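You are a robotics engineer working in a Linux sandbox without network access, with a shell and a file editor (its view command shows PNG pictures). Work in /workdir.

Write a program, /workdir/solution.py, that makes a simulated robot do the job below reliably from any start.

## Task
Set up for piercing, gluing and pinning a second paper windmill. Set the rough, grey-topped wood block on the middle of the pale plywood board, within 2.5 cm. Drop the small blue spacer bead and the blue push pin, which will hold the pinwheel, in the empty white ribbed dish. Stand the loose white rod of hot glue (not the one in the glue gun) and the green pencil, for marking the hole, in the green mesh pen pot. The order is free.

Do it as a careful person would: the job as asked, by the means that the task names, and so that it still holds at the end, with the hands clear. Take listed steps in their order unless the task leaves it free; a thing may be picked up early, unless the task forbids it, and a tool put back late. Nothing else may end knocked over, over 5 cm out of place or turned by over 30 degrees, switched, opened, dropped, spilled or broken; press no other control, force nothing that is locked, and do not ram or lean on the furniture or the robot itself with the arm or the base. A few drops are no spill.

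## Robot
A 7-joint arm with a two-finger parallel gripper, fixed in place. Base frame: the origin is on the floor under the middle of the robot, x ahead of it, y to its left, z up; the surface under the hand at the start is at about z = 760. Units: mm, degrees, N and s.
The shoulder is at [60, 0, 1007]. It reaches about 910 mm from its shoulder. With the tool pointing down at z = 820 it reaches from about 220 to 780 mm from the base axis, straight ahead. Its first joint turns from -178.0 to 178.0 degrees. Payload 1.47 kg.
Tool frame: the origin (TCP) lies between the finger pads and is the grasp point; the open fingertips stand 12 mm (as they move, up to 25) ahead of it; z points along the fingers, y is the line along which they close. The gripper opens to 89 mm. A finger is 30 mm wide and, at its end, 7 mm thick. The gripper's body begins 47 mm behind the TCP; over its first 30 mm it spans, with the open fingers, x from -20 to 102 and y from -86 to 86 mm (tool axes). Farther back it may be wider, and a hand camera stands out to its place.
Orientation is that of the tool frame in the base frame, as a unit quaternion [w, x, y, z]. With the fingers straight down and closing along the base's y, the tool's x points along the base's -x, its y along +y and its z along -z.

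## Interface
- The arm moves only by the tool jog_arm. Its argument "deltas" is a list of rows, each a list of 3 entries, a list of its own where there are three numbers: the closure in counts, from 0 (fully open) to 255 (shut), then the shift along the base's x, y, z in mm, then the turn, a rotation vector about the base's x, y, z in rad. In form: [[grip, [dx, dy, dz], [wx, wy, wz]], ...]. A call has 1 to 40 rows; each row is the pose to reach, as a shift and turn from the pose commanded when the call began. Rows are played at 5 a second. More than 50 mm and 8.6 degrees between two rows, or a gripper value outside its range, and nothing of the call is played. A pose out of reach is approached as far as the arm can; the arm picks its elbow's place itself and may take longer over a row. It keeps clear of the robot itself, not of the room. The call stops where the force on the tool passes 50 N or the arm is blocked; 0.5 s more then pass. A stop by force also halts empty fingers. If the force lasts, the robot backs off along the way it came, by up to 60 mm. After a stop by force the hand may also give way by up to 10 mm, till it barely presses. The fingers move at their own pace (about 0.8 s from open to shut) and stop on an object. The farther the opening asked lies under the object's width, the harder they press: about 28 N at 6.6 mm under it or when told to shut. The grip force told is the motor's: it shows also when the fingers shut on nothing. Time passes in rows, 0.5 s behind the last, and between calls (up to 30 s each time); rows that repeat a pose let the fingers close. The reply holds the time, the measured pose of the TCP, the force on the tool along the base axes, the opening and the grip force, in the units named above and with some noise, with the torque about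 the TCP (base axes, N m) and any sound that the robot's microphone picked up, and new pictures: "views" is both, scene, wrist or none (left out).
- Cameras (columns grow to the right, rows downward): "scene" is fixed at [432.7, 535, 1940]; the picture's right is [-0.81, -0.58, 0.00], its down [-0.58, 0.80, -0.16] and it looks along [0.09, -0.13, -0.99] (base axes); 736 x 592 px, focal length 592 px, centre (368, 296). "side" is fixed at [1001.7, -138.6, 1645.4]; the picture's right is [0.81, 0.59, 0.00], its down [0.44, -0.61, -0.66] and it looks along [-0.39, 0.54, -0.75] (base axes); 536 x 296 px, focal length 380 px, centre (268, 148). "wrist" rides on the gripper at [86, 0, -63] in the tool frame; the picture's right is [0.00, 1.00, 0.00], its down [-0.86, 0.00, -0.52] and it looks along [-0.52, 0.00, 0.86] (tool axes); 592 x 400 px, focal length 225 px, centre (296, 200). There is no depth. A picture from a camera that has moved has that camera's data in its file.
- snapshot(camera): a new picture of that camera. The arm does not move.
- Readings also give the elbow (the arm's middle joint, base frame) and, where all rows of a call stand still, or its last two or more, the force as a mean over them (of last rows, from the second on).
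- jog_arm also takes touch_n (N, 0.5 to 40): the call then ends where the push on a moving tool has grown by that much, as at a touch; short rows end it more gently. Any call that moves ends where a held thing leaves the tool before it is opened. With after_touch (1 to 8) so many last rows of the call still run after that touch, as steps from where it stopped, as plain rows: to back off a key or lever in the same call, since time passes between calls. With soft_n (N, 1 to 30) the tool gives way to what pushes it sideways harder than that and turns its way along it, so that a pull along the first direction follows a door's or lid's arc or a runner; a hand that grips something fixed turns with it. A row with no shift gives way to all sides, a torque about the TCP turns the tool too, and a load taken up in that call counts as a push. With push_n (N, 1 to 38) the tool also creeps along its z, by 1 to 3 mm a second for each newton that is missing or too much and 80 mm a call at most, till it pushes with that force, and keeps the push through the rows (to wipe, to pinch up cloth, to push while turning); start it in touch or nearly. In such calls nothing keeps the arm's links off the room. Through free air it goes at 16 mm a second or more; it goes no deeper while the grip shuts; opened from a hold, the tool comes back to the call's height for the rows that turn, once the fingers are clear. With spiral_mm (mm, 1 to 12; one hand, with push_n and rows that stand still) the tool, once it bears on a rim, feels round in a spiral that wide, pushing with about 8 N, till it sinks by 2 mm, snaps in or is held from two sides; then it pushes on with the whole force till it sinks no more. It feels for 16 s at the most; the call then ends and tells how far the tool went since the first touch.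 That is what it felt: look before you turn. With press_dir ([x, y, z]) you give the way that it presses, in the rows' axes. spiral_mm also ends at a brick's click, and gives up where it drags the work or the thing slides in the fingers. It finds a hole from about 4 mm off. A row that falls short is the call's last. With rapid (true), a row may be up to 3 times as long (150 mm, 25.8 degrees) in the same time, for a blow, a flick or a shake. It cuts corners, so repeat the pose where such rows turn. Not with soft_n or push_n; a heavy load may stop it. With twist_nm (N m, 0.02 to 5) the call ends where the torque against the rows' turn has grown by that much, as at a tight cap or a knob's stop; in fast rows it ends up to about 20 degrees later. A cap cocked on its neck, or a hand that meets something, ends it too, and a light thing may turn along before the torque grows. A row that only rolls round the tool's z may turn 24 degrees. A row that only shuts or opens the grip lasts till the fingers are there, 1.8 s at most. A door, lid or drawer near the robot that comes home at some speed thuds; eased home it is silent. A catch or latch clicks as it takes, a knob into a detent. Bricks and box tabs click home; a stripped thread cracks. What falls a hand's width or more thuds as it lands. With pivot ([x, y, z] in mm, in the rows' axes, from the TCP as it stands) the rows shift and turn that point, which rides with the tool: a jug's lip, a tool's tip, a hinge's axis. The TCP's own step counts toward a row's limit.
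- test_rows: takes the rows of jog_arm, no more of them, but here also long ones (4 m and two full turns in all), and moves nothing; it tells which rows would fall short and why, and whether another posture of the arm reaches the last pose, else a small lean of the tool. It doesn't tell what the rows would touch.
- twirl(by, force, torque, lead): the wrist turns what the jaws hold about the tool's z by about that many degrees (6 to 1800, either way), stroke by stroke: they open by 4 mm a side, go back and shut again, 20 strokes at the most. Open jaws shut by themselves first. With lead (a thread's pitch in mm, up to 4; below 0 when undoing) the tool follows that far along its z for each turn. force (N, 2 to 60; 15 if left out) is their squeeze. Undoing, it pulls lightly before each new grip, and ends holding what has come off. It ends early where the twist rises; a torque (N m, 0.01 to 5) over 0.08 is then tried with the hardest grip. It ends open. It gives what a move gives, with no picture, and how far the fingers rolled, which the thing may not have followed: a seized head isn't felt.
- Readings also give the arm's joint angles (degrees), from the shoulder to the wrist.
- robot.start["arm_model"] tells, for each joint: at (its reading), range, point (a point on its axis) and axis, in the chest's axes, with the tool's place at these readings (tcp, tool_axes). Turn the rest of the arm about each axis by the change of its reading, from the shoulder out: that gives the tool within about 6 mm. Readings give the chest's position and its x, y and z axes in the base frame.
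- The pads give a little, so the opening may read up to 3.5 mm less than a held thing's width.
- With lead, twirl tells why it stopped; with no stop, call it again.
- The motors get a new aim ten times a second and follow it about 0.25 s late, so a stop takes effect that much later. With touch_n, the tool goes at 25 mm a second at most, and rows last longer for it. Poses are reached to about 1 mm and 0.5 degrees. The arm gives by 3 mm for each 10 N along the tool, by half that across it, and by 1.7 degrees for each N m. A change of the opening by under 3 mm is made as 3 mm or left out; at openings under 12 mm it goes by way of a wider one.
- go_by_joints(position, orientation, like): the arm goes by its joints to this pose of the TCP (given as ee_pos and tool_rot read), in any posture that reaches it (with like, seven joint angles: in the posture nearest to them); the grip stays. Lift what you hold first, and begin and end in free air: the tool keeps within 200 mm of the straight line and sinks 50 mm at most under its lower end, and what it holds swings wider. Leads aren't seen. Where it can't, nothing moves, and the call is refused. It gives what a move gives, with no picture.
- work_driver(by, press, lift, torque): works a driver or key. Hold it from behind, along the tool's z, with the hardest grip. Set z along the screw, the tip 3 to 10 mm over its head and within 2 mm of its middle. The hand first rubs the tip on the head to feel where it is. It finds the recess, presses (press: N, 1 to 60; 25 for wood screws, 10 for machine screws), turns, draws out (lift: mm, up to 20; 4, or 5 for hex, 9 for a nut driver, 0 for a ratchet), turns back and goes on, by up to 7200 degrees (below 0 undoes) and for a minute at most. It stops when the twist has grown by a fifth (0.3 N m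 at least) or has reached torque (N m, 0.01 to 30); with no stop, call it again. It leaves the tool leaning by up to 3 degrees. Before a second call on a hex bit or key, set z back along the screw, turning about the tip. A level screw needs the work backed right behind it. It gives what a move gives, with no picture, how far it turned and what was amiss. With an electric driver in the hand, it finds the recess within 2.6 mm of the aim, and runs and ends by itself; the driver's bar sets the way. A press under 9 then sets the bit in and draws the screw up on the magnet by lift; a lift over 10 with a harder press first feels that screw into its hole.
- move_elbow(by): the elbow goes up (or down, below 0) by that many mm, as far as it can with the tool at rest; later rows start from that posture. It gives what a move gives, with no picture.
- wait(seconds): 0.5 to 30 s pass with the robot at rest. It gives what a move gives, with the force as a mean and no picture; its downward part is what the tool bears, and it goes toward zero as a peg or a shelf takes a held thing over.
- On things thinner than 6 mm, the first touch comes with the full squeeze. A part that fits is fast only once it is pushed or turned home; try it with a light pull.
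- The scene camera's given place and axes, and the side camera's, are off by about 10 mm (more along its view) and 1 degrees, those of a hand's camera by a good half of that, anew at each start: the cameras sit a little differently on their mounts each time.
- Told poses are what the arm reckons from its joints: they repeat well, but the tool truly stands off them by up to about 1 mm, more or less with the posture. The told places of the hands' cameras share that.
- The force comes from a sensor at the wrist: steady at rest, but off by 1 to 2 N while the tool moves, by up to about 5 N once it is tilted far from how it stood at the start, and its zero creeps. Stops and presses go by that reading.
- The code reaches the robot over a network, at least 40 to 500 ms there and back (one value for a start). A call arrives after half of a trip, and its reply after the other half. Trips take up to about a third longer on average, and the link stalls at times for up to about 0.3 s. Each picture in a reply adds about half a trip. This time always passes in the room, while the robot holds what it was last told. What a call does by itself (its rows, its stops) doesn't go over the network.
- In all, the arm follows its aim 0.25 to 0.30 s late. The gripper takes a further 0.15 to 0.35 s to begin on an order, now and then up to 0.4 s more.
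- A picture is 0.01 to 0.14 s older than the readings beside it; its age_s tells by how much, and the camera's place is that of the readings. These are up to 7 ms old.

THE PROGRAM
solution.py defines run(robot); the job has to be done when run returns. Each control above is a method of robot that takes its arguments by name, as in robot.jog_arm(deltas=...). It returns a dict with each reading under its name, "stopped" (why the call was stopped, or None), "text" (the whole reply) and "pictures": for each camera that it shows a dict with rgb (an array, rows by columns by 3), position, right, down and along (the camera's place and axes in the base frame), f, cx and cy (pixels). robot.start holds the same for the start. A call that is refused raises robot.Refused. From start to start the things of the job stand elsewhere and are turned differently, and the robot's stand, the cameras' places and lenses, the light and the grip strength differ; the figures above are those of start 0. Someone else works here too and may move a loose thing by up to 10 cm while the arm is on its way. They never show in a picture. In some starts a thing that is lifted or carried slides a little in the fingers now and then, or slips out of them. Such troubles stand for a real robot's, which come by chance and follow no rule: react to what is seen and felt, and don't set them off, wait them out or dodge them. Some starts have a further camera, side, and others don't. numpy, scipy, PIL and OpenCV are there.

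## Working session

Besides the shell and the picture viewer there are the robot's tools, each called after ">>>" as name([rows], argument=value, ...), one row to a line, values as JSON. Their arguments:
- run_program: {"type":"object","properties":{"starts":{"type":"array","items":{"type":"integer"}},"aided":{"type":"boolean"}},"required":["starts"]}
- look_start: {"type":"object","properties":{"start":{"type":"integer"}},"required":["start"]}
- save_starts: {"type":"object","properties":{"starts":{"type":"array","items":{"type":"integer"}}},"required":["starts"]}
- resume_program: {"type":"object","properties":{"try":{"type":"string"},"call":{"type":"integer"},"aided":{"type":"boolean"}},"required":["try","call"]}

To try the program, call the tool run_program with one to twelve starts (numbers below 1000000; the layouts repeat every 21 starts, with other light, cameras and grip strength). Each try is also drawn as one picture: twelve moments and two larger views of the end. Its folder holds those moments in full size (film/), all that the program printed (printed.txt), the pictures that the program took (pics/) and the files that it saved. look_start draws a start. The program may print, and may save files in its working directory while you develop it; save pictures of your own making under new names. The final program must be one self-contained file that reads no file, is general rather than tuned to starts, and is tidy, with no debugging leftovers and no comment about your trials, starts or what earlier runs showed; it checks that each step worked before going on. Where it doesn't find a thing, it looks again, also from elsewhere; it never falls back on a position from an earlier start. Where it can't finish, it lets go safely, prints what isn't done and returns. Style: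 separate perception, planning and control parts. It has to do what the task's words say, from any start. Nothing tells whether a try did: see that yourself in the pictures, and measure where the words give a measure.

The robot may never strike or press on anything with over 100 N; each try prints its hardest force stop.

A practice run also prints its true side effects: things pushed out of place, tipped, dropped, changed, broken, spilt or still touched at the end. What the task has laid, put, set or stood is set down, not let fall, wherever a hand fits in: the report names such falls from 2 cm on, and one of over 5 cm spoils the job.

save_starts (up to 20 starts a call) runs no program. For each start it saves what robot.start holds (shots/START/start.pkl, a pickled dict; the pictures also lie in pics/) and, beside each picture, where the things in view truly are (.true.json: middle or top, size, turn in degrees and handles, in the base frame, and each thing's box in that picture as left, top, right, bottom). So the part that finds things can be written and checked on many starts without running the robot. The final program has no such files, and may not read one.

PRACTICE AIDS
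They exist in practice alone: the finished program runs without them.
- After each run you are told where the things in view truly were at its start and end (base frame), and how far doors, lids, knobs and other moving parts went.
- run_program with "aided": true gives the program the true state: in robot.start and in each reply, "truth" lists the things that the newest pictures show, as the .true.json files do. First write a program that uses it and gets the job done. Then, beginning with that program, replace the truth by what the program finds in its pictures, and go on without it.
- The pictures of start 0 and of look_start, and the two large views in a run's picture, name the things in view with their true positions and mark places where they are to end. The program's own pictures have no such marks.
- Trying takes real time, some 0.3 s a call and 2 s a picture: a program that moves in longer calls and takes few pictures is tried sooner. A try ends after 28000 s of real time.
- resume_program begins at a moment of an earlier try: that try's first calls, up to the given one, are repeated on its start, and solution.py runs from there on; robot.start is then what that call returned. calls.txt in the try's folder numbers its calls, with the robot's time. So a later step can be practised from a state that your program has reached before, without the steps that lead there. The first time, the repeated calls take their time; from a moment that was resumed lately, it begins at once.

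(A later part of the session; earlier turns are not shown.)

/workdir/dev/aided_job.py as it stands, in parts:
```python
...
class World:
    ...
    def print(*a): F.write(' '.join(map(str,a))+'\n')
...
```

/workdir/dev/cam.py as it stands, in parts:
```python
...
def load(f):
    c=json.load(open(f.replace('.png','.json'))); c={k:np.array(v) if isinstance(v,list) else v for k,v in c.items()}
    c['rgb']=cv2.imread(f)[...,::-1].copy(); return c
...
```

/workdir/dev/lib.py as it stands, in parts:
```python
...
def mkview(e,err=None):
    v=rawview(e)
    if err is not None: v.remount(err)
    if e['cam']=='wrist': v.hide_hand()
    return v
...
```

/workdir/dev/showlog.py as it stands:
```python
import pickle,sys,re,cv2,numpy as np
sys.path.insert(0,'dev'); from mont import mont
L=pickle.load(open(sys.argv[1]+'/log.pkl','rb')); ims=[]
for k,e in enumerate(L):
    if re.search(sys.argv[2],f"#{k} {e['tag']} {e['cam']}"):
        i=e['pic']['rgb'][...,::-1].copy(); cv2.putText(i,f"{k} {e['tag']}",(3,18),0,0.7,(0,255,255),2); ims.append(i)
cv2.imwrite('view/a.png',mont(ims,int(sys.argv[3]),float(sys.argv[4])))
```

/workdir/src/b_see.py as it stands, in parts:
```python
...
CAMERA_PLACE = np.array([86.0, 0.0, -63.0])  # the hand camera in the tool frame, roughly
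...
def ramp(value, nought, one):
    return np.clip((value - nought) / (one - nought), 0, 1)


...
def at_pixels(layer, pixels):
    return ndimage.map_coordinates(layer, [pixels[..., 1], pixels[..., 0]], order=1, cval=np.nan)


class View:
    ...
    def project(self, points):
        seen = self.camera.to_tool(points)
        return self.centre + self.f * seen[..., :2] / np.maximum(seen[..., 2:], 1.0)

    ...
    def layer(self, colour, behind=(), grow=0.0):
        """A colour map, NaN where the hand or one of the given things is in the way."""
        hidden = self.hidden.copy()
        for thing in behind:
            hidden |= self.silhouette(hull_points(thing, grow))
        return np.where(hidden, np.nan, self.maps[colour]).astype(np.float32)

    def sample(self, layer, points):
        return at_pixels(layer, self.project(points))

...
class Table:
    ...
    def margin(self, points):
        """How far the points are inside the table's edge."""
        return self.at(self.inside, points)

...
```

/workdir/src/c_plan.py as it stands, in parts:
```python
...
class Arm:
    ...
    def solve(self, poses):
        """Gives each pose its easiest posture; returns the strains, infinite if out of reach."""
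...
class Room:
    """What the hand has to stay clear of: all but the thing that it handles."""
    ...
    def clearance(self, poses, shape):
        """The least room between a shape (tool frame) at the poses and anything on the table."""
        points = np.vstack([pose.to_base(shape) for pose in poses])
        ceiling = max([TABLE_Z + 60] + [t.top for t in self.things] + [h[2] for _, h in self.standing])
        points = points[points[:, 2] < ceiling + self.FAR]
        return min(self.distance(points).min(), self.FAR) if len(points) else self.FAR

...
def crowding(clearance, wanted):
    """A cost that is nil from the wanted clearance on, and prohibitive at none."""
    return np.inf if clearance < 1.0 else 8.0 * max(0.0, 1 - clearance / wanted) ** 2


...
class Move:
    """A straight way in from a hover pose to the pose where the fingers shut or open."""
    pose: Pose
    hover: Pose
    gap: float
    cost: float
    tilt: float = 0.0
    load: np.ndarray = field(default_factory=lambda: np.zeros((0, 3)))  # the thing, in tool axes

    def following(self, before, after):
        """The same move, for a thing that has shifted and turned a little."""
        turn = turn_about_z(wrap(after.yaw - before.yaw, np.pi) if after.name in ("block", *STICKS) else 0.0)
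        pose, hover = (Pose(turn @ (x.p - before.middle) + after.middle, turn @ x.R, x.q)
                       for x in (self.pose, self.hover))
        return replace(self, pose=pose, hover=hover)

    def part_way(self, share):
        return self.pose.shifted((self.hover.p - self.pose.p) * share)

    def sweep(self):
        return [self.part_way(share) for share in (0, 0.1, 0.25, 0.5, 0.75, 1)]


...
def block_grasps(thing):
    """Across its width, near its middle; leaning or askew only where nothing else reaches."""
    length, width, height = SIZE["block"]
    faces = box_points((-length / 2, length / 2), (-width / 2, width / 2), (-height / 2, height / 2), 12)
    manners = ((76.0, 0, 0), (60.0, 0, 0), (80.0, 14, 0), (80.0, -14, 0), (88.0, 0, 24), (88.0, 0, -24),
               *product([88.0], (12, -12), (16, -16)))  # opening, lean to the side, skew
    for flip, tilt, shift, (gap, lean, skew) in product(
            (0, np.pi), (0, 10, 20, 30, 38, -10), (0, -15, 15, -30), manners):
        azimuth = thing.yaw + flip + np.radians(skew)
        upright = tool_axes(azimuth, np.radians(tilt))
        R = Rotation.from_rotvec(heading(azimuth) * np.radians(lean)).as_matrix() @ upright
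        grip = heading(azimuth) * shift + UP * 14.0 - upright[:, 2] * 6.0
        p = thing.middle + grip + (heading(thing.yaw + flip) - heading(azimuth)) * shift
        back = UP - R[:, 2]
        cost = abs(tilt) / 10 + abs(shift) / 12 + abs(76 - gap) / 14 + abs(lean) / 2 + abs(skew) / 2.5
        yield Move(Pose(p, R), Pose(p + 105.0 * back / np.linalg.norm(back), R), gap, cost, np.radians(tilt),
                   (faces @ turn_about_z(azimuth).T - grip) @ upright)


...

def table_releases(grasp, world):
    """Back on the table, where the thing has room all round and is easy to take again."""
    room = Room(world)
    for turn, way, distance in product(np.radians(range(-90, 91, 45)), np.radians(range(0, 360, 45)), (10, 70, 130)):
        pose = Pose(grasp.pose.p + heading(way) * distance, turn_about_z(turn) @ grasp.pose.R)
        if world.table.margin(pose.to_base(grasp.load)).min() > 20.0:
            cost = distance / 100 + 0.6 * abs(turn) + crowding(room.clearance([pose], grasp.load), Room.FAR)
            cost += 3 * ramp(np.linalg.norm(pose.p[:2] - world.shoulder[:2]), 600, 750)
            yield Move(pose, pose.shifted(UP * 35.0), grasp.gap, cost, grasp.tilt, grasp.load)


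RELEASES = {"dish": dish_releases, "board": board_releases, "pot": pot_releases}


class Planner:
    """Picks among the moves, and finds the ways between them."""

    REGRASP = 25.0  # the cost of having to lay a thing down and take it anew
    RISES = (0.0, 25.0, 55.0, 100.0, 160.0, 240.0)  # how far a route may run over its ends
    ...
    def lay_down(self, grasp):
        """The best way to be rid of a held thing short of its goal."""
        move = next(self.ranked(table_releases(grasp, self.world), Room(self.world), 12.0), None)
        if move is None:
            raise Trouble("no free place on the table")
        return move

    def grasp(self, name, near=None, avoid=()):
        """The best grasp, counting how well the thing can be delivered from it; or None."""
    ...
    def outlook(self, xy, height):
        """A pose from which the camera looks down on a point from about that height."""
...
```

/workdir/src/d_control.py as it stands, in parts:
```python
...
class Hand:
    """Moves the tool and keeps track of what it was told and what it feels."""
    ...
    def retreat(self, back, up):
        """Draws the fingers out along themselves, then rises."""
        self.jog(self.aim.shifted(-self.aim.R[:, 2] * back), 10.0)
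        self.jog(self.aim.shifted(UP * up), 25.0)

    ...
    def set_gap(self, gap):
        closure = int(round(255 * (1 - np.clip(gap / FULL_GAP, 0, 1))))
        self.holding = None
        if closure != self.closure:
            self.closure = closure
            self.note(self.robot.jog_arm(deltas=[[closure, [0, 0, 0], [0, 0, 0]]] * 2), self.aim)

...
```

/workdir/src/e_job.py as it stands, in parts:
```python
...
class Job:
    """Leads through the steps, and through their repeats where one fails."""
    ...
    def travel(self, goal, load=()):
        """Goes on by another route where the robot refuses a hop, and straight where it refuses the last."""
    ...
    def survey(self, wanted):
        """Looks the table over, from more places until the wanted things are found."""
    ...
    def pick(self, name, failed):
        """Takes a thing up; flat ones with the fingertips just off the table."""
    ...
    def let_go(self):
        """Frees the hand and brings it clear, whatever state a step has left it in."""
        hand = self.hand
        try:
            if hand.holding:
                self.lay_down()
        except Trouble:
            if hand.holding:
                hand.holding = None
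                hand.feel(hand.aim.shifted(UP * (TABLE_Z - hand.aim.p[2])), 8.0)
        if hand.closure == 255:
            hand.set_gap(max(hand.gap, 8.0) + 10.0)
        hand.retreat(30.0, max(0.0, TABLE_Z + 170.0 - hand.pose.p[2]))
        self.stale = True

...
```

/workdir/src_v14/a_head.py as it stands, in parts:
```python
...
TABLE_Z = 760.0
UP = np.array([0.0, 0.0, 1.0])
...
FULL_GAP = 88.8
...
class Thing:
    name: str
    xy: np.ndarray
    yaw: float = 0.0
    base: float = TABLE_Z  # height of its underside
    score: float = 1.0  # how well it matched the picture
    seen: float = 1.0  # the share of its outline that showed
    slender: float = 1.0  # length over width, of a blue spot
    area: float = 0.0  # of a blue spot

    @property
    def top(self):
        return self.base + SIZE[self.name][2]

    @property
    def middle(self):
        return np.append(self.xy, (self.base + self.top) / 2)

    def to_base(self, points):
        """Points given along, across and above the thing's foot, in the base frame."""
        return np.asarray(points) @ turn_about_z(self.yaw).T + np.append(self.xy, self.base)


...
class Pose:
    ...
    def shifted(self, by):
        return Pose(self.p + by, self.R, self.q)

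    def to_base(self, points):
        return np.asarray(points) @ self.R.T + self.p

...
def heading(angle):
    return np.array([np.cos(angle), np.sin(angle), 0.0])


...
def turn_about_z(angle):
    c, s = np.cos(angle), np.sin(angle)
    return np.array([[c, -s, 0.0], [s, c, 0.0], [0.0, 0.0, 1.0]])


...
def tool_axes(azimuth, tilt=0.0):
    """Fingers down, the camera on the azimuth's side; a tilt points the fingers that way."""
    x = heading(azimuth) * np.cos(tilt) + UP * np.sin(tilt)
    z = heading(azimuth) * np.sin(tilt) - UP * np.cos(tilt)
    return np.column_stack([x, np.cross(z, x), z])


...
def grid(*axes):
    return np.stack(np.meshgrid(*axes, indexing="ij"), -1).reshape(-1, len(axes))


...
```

```bash
cd /workdir && python3 - <<'P'
def sub(f,a,b):
    s=open(f).read(); assert s.count(a)==1,(f,a,s.count(a)); open(f,'w').write(s.replace(a,b))
f='src/a_head.py'
sub(f,'''    area: float = 0.0  # of a blue spot
''','''    area: float = 0.0  # of a blue spot
    roll: int = 0  # of a block that is not grey side up: +1 or -1, the sense in which to roll it about its length
''')
f='src/c_plan.py'
sub(f,'''    load: np.ndarray = field(default_factory=lambda: np.zeros((0, 3)))  # the thing, in tool axes
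''','''    load: np.ndarray = field(default_factory=lambda: np.zeros((0, 3)))  # the thing, in tool axes
    roll: int = 0  # as for a thing, but about the tool's x
''')
sub(f,'''    """Across its width, near its middle; leaning or askew only where nothing else reaches."""''','''    """Across its width, near its middle; leaning or askew only where nothing else reaches.

    A block that has to be rolled is taken higher up, so that the hand will miss the table."""''')
sub(f,'''UP * 14.0 - upright''','''UP * (26.0 if thing.roll else 14.0) - upright''')
sub(f,'''                   (faces @ turn_about_z(azimuth).T - grip) @ upright)
''','''                   (faces @ turn_about_z(azimuth).T - grip) @ upright, -thing.roll if flip else thing.roll)
''')
s=open(f).read()
a=s.index('def table_releases('); b=s.index('RELEASES = {')
s=s[:a]+'''def table_releases(grasp, world):
    """Back on the table, where the thing has room all round and is easy to take again.

    A block that has to be rolled is set on an edge, so far over that it settles on its next face."""
    room, R, height = Room(world), grasp.pose.R, grasp.pose.p[2]
    if grasp.roll:
        azimuth = np.arctan2(R[1, 0], R[0, 0])
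        R = Rotation.from_rotvec(heading(azimuth) * grasp.roll).as_matrix() @ tool_axes(azimuth, grasp.tilt)
        height = TABLE_Z - (grasp.load @ R.T)[:, 2].min()
    for turn, way, distance in product(np.radians(range(-180, 180, 30)), np.radians(range(0, 360, 45)), (10, 70, 130)):
        pose = Pose(np.append(grasp.pose.p[:2] + heading(way)[:2] * distance, height), turn_about_z(turn) @ R)
        if world.table.margin(pose.to_base(grasp.load)).min() > (40.0 if grasp.roll else 20.0):
            cost = distance / 100 + 0.6 * abs(turn) + crowding(room.clearance([pose], grasp.load), Room.FAR)
            cost += 3 * ramp(np.linalg.norm(pose.p[:2] - world.shoulder[:2]), 600, 750)
            yield Move(pose, pose.shifted(UP * 35.0), grasp.gap, cost, grasp.tilt, grasp.load)


'''+s[b:]
open(f,'w').write(s)
sub('src/e_job.py','hand.retreat(30.0, max(','hand.retreat(45.0, max(')
P
cat > dev/probe_tail.py <<'P'

def run(robot):
    import pickle
    job = Job(robot) if 'arm_model' in robot.start and 'scene' in robot.start.get('pictures',{}) else None
    if job is None:
        st = pickle.load(open('/workdir/shots/2/start.pkl','rb')); keep=robot.start
        class R: start=st
        job = Job(R); job.hand = Hand(robot)
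    job.hand.closure=0
    job.survey(['block','board']); log=[]
    def pic(tag):
        r=robot.snapshot(camera='wrist'); T=[t for t in r['truth'] if 'rough' in t['name']]
        log.append(dict(tag=tag,cam='wrist',pic=r['pictures']['wrist'],reading={k:v for k,v in job.hand.reading.items() if k not in('pictures','truth')},truth=r['truth'],mount=job.mount)); print(tag,T)
    way=None
    for k in range(4):
        b=job.world.things['block']
        job.travel(job.planner.outlook(b.xy,300.)); job.hand.set_gap(FULL_GAP); pic(f'top{k}')
        for side in (1,-1):
            for tilt in (65,55,45):
                R = tool_axes(b.yaw + side*np.pi/2, np.radians(tilt))
                pose = Pose(b.middle - R @ np.array([-0.52,0,0.86])*280 - R@CAMERA_PLACE, R)
                if job.arm.solve([pose])[0] < 3:
                    job.travel(pose); pic(f'side{k} {side} {tilt}'); break
        b=job.world.things['block']
        b.roll = 1 if way is None else int(np.sign(way@heading(b.yaw)))
        keep=job.world.refit
        job.pick('block',[]); print('gap',job.hand.gap,job.grasp.pose.p,job.grasp.roll)
        roll=job.grasp.roll
        job.lay_down(); print('laid',job.hand.pose.p,job.hand.reading['ft_force'],np.degrees(job.hand.pose.q)); pic(f'edge{k}')
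        way=job.hand.pose.R@[np.cos(job.grasp.tilt),0,np.sin(job.grasp.tilt)]*roll
        job.hand.holding=None; job.let_go()
        job.survey(['block']); print(job.world.things.get('block'))
    pickle.dump(log,open('log.pkl','wb'))
P
sed -n '/def refit/,/def refresh/p' src/b_see.py | head -3; cat src/a_head.py src/b_see.py src/c_plan.py src/d_control.py src/e_job.py dev/probe_tail.py > solution.py
```

```text
    def refit(self, view, name, least_seen):
        """The thing as a close view shows it about its known place, or None."""
        thing = self.find(name)
```

>>> resume_program(try="019_start65", call=90, aided=true)

```text
start 65: the program crashed; ended at 199 s after 32 calls; force stops 0; side effects: block tipped; picture: runs/021_start65/film.png
truly, at the start (base frame, mm): rough wood block middle [140.0, 675.0, 782.0], turned -45.0 degrees; plywood base board middle [499.0, 648.0, 764.0], turned -166.0 degrees; paint dish middle [585.0, 301.0, 783.0], turned 41.0 degrees; hot glue refill middle [523.0, 495.0, 763.0], turned -45.0 degrees; pen pot middle [759.0, 64.0, 809.0], turned 12.0 degrees; wooden windmill stand middle [1026.0, 719.0, 782.0], turned 41.0 degrees; pencil middle [596.0, 478.0, 764.0], turned 61.0 degrees
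truly, at the end (base frame, mm): rough wood block middle [200.0, 650.0, 784.0], turned -80.0 degrees; plywood base board middle [499.0, 648.0, 764.0], turned -166.0 degrees; paint dish middle [585.0, 301.0, 783.0], turned 41.0 degrees; hot glue refill middle [523.0, 495.0, 763.0], turned -45.0 degrees; pen pot middle [759.0, 64.0, 809.0], turned 12.0 degrees; wooden windmill stand middle [1026.0, 719.0, 782.0], turned 41.0 degrees; pencil middle [596.0, 478.0, 764.0], turned 61.0 degrees; chequered paper vanes middle [399.0, 845.0, 769.0], its own corners [[287.0, 804.0, 765.0], [440.0, 733.0, 764.0], [405.0, 847.0, 765.0], [358.0, 958.0, 764.0]], 79% lying open; chequered pinwheel hub middle [399.0, 845.0, 763.0], turned to 0.0 degrees (shut 0.0, open 360.0); chequered paper square middle [176.0, 1032.0, 760.0], its own corners [[57.0, 1024.0, 761.0], [185.0, 913.0, 760.0], [296.0, 1041.0, 760.0], [168.0, 1152.0, 760.0]], 100% lying open
truly, parts that move: chequered pinwheel hub turns from 0 (shut) to 360 (open) degrees: 0 at the start, 0 to 0 on the way, 0 at the end
top0 [{'name': 'rough wood block', 'centre': [199.0, 648.0, 784.0], 'size': [136.0, 48.0, 45.0], 'yaw': -77.0, 'tilt': 90, 'foot_top_z': [760.0, 808.0]}]
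side0 -1 65 [{'name': 'rough wood block', 'centre': [199.0, 648.0, 784.0], 'size': [136.0, 48.0, 45.0], 'yaw': -77.0, 'tilt': 90, 'foot_top_z': [760.0, 808.0]}]
Traceback (most recent call last):
  File "solution.py", line 1545, in run
    job.pick('block',[]); print('gap',job.hand.gap,job.grasp.pose.p,job.grasp.roll)
    ~~~~~~~~^^^^^^^^^^^^
  File "solution.py", line 1411, in pick
    hand.line(hand.aim.shifted(UP * (42.0 if name == "block" else 25.0)), 8.0)
    ~~~~~~~~~^^^^^^^^^^^^^^^^^^^^^^^^^^^^^^^^^^^^^^^^^^^^^^^^^^^^^^^^^^^^^^^^^
  File "solution.py", line 1229, in line
    if not self.jog(goal, step) and np.linalg.norm(self.pose.p - goal.p) > 6.0:
           ~~~~~~~~^^^^^^^^^^^^
  File "solution.py", line 1224, in jog
    self.check_load()
    ~~~~~~~~~~~~~~~^^
  File "solution.py", line 1210, in check_load
    raise Trouble("it slipped out of the fingers")
<run_path>.Trouble: it slipped out of the fingers
```

```bash
cd /workdir && tail -8 runs/021_start65/calls.txt; python3 - <<'P'
s=open('dev/probe_tail.py').read()
s=s.replace("        keep=job.world.refit\n","""        old=Hand.note
        def note(h,r,g):
            if h.closure==255: print('   ',r['clock'],r['ee_pos'],r['finger_gap'],r['grasp_force'],r['ft_force'],r['stopped'])
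            return old(h,r,g)
        if k==0: Hand.note=note
""").replace("        job.pick('block',[]);","        try: job.pick('block',[])\n        except Trouble as t: print(t); pic('lost'); break\n        Hand.note=old if k==0 else Hand.note\n        pass;")
open('dev/probe_tail.py','w').write(s)
P
cat src/a_head.py src/b_see.py src/c_plan.py src/d_control.py src/e_job.py dev/probe_tail.py > solution.py
```

```text
115 185.7 s jog_arm
116 189.3 s jog_arm
117 189.6 s snapshot
118 190.8 s jog_arm
119 193.2 s jog_arm
120 195.5 s jog_arm
121 197.4 s jog_arm
122 198.6 s wait
```

>>> resume_program(try="019_start65", call=90, aided=true)

```text
start 65: the program ran to its end; ended at 457 s after 185 calls; force stops 0; side effects: block tipped; picture: runs/022_start65/film.png
truly, at the start (base frame, mm): rough wood block middle [140.0, 675.0, 782.0], turned -45.0 degrees; plywood base board middle [499.0, 648.0, 764.0], turned -166.0 degrees; paint dish middle [585.0, 301.0, 783.0], turned 41.0 degrees; hot glue refill middle [523.0, 495.0, 763.0], turned -45.0 degrees; pen pot middle [759.0, 64.0, 809.0], turned 12.0 degrees; wooden windmill stand middle [1026.0, 719.0, 782.0], turned 41.0 degrees; pencil middle [596.0, 478.0, 764.0], turned 61.0 degrees
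truly, at the end (base frame, mm): rough wood block middle [252.0, 593.0, 784.0], turned -93.0 degrees; plywood base board middle [499.0, 648.0, 764.0], turned -166.0 degrees; paint dish middle [585.0, 301.0, 783.0], turned 41.0 degrees; push pin middle [596.0, 302.0, 773.0], turned -47.0 degrees; hot glue refill middle [523.0, 495.0, 763.0], turned -45.0 degrees; pen pot middle [759.0, 64.0, 809.0], turned 12.0 degrees; wooden windmill stand middle [1026.0, 719.0, 782.0], turned 41.0 degrees; pencil middle [596.0, 478.0, 764.0], turned 61.0 degrees
truly, parts that move: chequered pinwheel hub turns from 0 (shut) to 360 (open) degrees: 0 at the start, 0 to 0 on the way, 0 at the end
0.8778166840041893), seen=np.float64(1.0), slender=1.0, area=0.0, roll=0)
top1 [{'name': 'rough wood block', 'centre': [245.0, 594.0, 782.0], 'size': [136.0, 48.0, 45.0], 'yaw': -84.0, 'tilt': 0, 'foot_top_z': [760.0, 805.0]}]
side1 -1 65 [{'name': 'rough wood block', 'centre': [245.0, 594.0, 782.0], 'size': [136.0, 48.0, 45.0], 'yaw': -84.0, 'tilt': 0, 'foot_top_z': [760.0, 805.0]}]
gap 48.1 [245.69496116 592.17434925 814.13815572] 1
laid [256.1 592.3 812.7] [-0.1, -0.3, 0.4] [ 51.4  58.7   3.3  66.7  51.5  85.8 -51.1]
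edge1 [{'name': 'rough wood block', 'centre': [225.0, 592.0, 793.0], 'size': [136.0, 48.0, 45.0], 'yaw': -85.0, 'tilt': 57, 'foot_top_z': [760.0, 826.0]}]
Thing(name='block', xy=array([246.2014925 , 587.48048177]), yaw=np.float64(1.6560904444419553), base=760.0, score=np.float64(0.5522963482400646), seen=np.float64(1.0), slender=1.0, area=0.0, roll=0)
top2 [{'name': 'rough wood block', 'centre': [245.0, 591.0, 784.0], 'size': [136.0, 48.0, 45.0], 'yaw': -86.0, 'tilt': 90, 'foot_top_z': [760.0, 808.0]}]
side2 -1 65 [{'name': 'rough wood block', 'centre': [245.0, 591.0, 784.0], 'size': [136.0, 48.0, 45.0], 'yaw': -86.0, 'tilt': 90, 'foot_top_z': [760.0, 808.0]}]
gap 44.8 [247.24923798 586.53368639 814.13815572] 1
laid [254.3 594.2 808.3] [0.0, -0.3, 0.5] [ 51.4  57.1   3.6  70.5  53.3  82.5 -51.8]
edge2 [{'name': 'rough wood block', 'centre': [228.0, 598.0, 792.0], 'size': [136.0, 48.0, 45.0], 'yaw': -86.0, 'tilt': 147, 'foot_top_z': [760.0, 824.0]}]
Thing(name='block', xy=array([249.17677653, 587.9124687 ]), yaw=np.float64(1.5810904444419553), base=760.0, score=np.float64(0.45321812837020214), seen=np.float64(1.0), slender=1.0, area=0.0, roll=0)
top3 [{'name': 'rough wood block', 'centre': [247.0, 596.0, 782.0], 'size': [136.0, 48.0, 45.0], 'yaw': -90.0, 'tilt': 180, 'foot_top_z': [760.0, 805.0]}]
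side3 -1 65 [{'name': 'rough wood block', 'centre': [247.0, 596.0, 782.0], 'size': [136.0, 48.0, 45.0], 'yaw': -90.0, 'tilt': 180, 'foot_top_z': [760.0, 805.0]}]
gap 48.1 [247.79186551 592.66040332 814.13815572] 1
laid [258.1 592.6 809.6] [-0.2, -0.7, 0.5] [ 50.8  54.4   3.7  75.4  55.6  79.2 -52.2]
edge3 [{'name': 'rough wood block', 'centre': [231.0, 595.0, 792.0], 'size': [136.0, 48.0, 45.0], 'yaw': -90.0, 'tilt': 123, 'foot_top_z': [760.0, 825.0]}]
Thing(name='block', xy=array([254.49257567, 584.37350442]), yaw=np.float64(1.5163845620890142), base=760.0, score=np.float64(0.5015169641245967), seen=np.float64(1.0), slender=1.0, area=0.0, roll=0)
```

```bash
cd /workdir && head -12 runs/022_start65/printed.txt | cut -c1-200; python3 dev/showlog.py runs/022_start65 . 3 0.85
```

```text
top0 [{'name': 'rough wood block', 'centre': [199.0, 648.0, 784.0], 'size': [136.0, 48.0, 45.0], 'yaw': -77.0, 'tilt': 90, 'foot_top_z': [760.0, 808.0]}]
side0 -1 65 [{'name': 'rough wood block', 'centre': [199.0, 648.0, 784.0], 'size': [136.0, 48.0, 45.0], 'yaw': -77.0, 'tilt': 90, 'foot_top_z': [760.0, 808.0]}]
    198.4 [200.4, 645.6, 814.7] 44.8 28.0 [0.0, -0.6, 0.1] None
    200.5 [200.1, 645.6, 856.6] 44.8 27.6 [-0.2, 0.0, -1.5] None
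gap 44.8 [200.15190357 645.51559297 814.13815572] 1
laid [249.8 596.5 808.5] [-0.3, -0.3, 1.0] [ 54.7  63.1  -1.3  59.3  53.3  91.6 -51.9]
edge0 [{'name': 'rough wood block', 'centre': [224.0, 593.0, 792.0], 'size': [136.0, 48.0, 45.0], 'yaw': -79.0, 'tilt': 32, 'foot_top_z': [760.0, 824.0]}]
Thing(name='block', xy=array([246.758041  , 585.31274785]), yaw=np.float64(1.6850351343472707), base=760.0, score=np.float64(0.8778166840041893), seen=np.float64(1.0), slender=1.0, area=0.0, roll=0)
top1 [{'name': 'rough wood block', 'centre': [245.0, 594.0, 782.0], 'size': [136.0, 48.0, 45.0], 'yaw': -84.0, 'tilt': 0, 'foot_top_z': [760.0, 805.0]}]
side1 -1 65 [{'name': 'rough wood block', 'centre': [245.0, 594.0, 782.0], 'size': [136.0, 48.0, 45.0], 'yaw': -84.0, 'tilt': 0, 'foot_top_z': [760.0, 805.0]}]
gap 48.1 [245.69496116 592.17434925 814.13815572] 1
laid [256.1 592.3 812.7] [-0.1, -0.3, 0.4] [ 51.4  58.7   3.3  66.7  51.5  85.8 -51.1]
```

View /workdir/view/a.png

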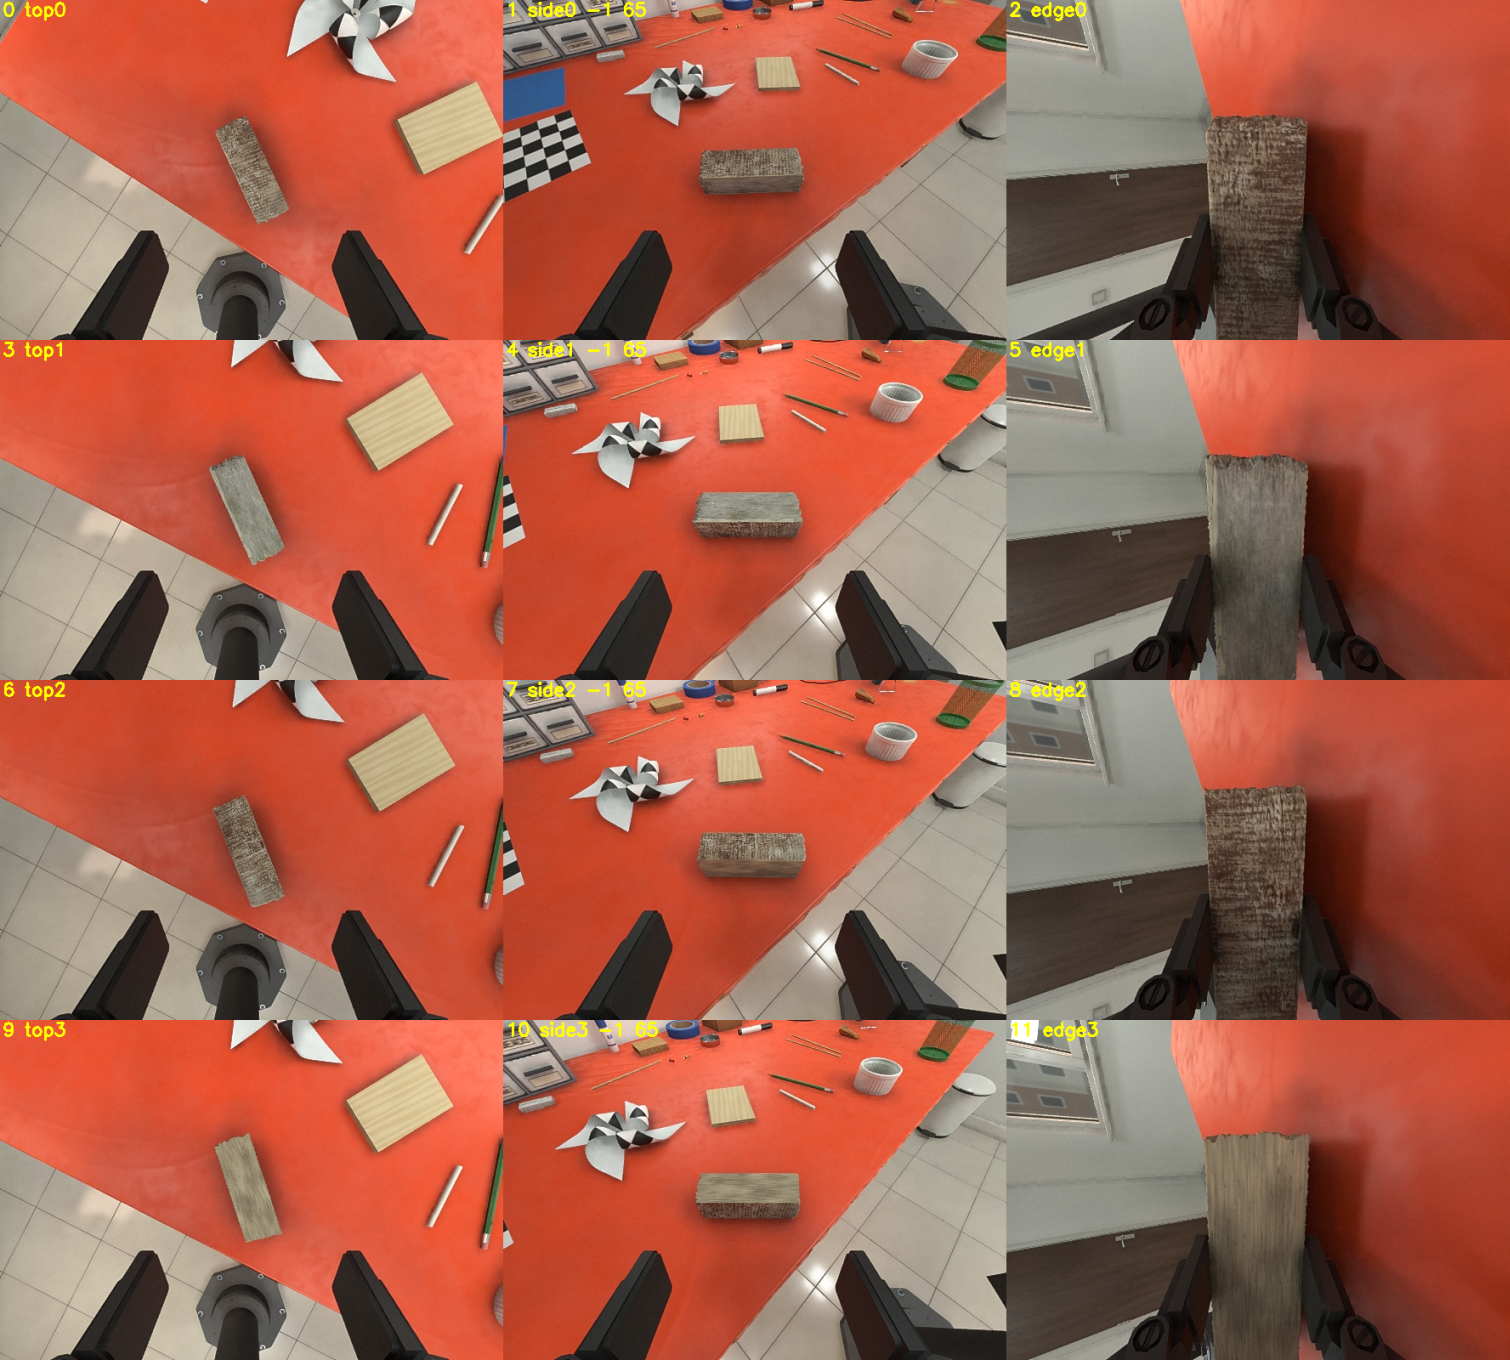

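```bash
cd /workdir && cat > dev/faces.py <<'P'
import sys; sys.path.insert(0,'dev')
from lib import *
def face(e,v,t,side=0):
    th=Thing('block',np.array(t['centre'][:2]),np.radians(t['yaw']),t['foot_top_z'][0])
    pts=grid(np.linspace(-50,50,41),np.linspace(-14,14,12),[45.]) if not side else grid(np.linspace(-50,50,41),[side*23.],np.linspace(16,38,8))
    P=th.to_base(pts); px=v.project(P); rgb=e['pic']['rgb'].astype(np.float32)
    c=np.stack([at_pixels(np.where(v.hidden,np.nan,rgb[...,k]),px) for k in range(3)],1); ok=np.isfinite(c).all(1)
    if ok.mean()<0.7: return None
    r,g,b=c[ok].mean(0)
    n=turn_about_z(th.yaw)@([0,side,0] if side else [0,0,1]); d=v.camera.p-P.mean(0)
    return dict(warm=(r-g)/(r+g+20),yellow=(g-b)/(g+b+20),rb=(r-b)/(r+b+20),rough=c[ok,1].std()/g,g=g,cos=n@d/np.linalg.norm(d),grey=np.nanmean(v.sample(v.layer('grey'),P)))
if __name__=='__main__':
  for f in sorted(glob.glob('runs/01[1-9]*/log.pkl')+glob.glob('runs/02*/log.pkl')):
    L=pickle.load(open(f,'rb')); by={}
    for e in L:
        T=[t for t in e['truth'] if 'rough' in t['name']]
        if not T or e['mount'] is None or T[0]['foot_top_z'][0]>771 or 'place' in e['tag'] or 'edge' in e['tag']: continue
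        x=face(e,mkview(e,e['mount']),T[0])
        if x and x['cos']>0.75: by.setdefault(T[0]['tilt'],[]).append(x)
    for tilt,X in by.items():
        print(f[5:-8],tilt,len(X),*[f"{k} {min(x[k] for x in X):.3f}..{max(x[k] for x in X):.3f}" for k in ('warm','yellow','rb','rough','grey')])
P
python3 dev/faces.py > /tmp/faces.txt; grep -v " 0 [0-9]* warm" /tmp/faces.txt; grep "start65 0" /tmp/faces.txt; grep " 0 [0-9]* warm" /tmp/faces.txt | sort -k9 | awk 'NR<=4||NR%8==0' ; grep " 0 [0-9]* warm" /tmp/faces.txt | python3 -c "
import sys,re,numpy as np
A=np.array([[float(x) for x in re.findall(r'-?\d\.\d\d\d',l)] for l in sys.stdin]); print(A.min(0)); print(A.max(0)); print('spread in a run',(A[:,1::2]-A[:,::2]).max(0))"
```

```text
012_start30 7 5 warm 0.030..0.032 yellow 0.068..0.072 rb 0.098..0.103 rough 0.068..0.103 grey 0.836..0.884
013_start30 7 5 warm 0.031..0.032 yellow 0.068..0.072 rb 0.098..0.104 rough 0.070..0.109 grey 0.830..0.886
019_start65 90 7 warm 0.054..0.067 yellow 0.081..0.083 rb 0.135..0.150 rough 0.169..0.208 grey 0.632..0.682
022_start65 90 4 warm 0.061..0.064 yellow 0.080..0.083 rb 0.143..0.144 rough 0.185..0.200 grey 0.643..0.673
022_start65 180 2 warm 0.034..0.035 yellow 0.096..0.098 rb 0.130..0.133 rough 0.071..0.073 grey 0.525..0.543
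019_start65 0 2 warm 0.011..0.012 yellow 0.050..0.052 rb 0.061..0.063 rough 0.079..0.101 grey 0.984..0.987
022_start65 0 2 warm 0.005..0.005 yellow 0.048..0.051 rb 0.053..0.057 rough 0.065..0.066 grey 0.985..0.992
019_start66 0 7 warm -0.026..-0.025 yellow 0.025..0.028 rb -0.000..0.002 rough 0.047..0.089 grey 0.999..1.000
012_start26 0 13 warm -0.018..-0.017 yellow 0.017..0.020 rb -0.001..0.003 rough 0.051..0.079 grey 1.000..1.000
015_start56 0 4 warm -0.020..-0.020 yellow 0.015..0.016 rb -0.005..-0.004 rough 0.067..0.078 grey 1.000..1.000
019_start68 0 3 warm -0.019..-0.018 yellow 0.010..0.012 rb -0.009..-0.007 rough 0.070..0.083 grey 1.000..1.000
019_start70 0 6 warm -0.032..-0.029 yellow 0.004..0.006 rb -0.028..-0.024 rough 0.056..0.088 grey 1.000..1.000
013_start34 0 14 warm -0.011..-0.006 yellow 0.020..0.025 rb 0.011..0.016 rough 0.060..0.104 grey 1.000..1.000
013_start35 0 31 warm -0.012..-0.011 yellow 0.035..0.039 rb 0.023..0.028 rough 0.061..0.097 grey 0.994..0.998
015_start54 0 3 warm 0.001..0.001 yellow 0.037..0.039 rb 0.038..0.039 rough 0.057..0.069 grey 0.996..0.998
014_start39 0 4 warm 0.003..0.030 yellow 0.050..0.083 rb 0.053..0.113 rough 0.053..0.081 grey 0.705..0.978
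011_start2 0 4 warm 0.016..0.017 yellow 0.050..0.054 rb 0.066..0.070 rough 0.068..0.097 grey 0.980..0.993
013_start30 0 8 warm 0.030..0.033 yellow 0.067..0.071 rb 0.097..0.104 rough 0.067..0.132 grey 0.850..0.895
[-0.033 -0.029  0.003  0.006 -0.03  -0.024  0.047  0.055  0.705  0.832]
[0.031 0.05  0.073 0.083 0.098 0.113 0.089 0.164 1.    1.   ]
spread in a run [0.05  0.033 0.061 0.102 0.273]
```

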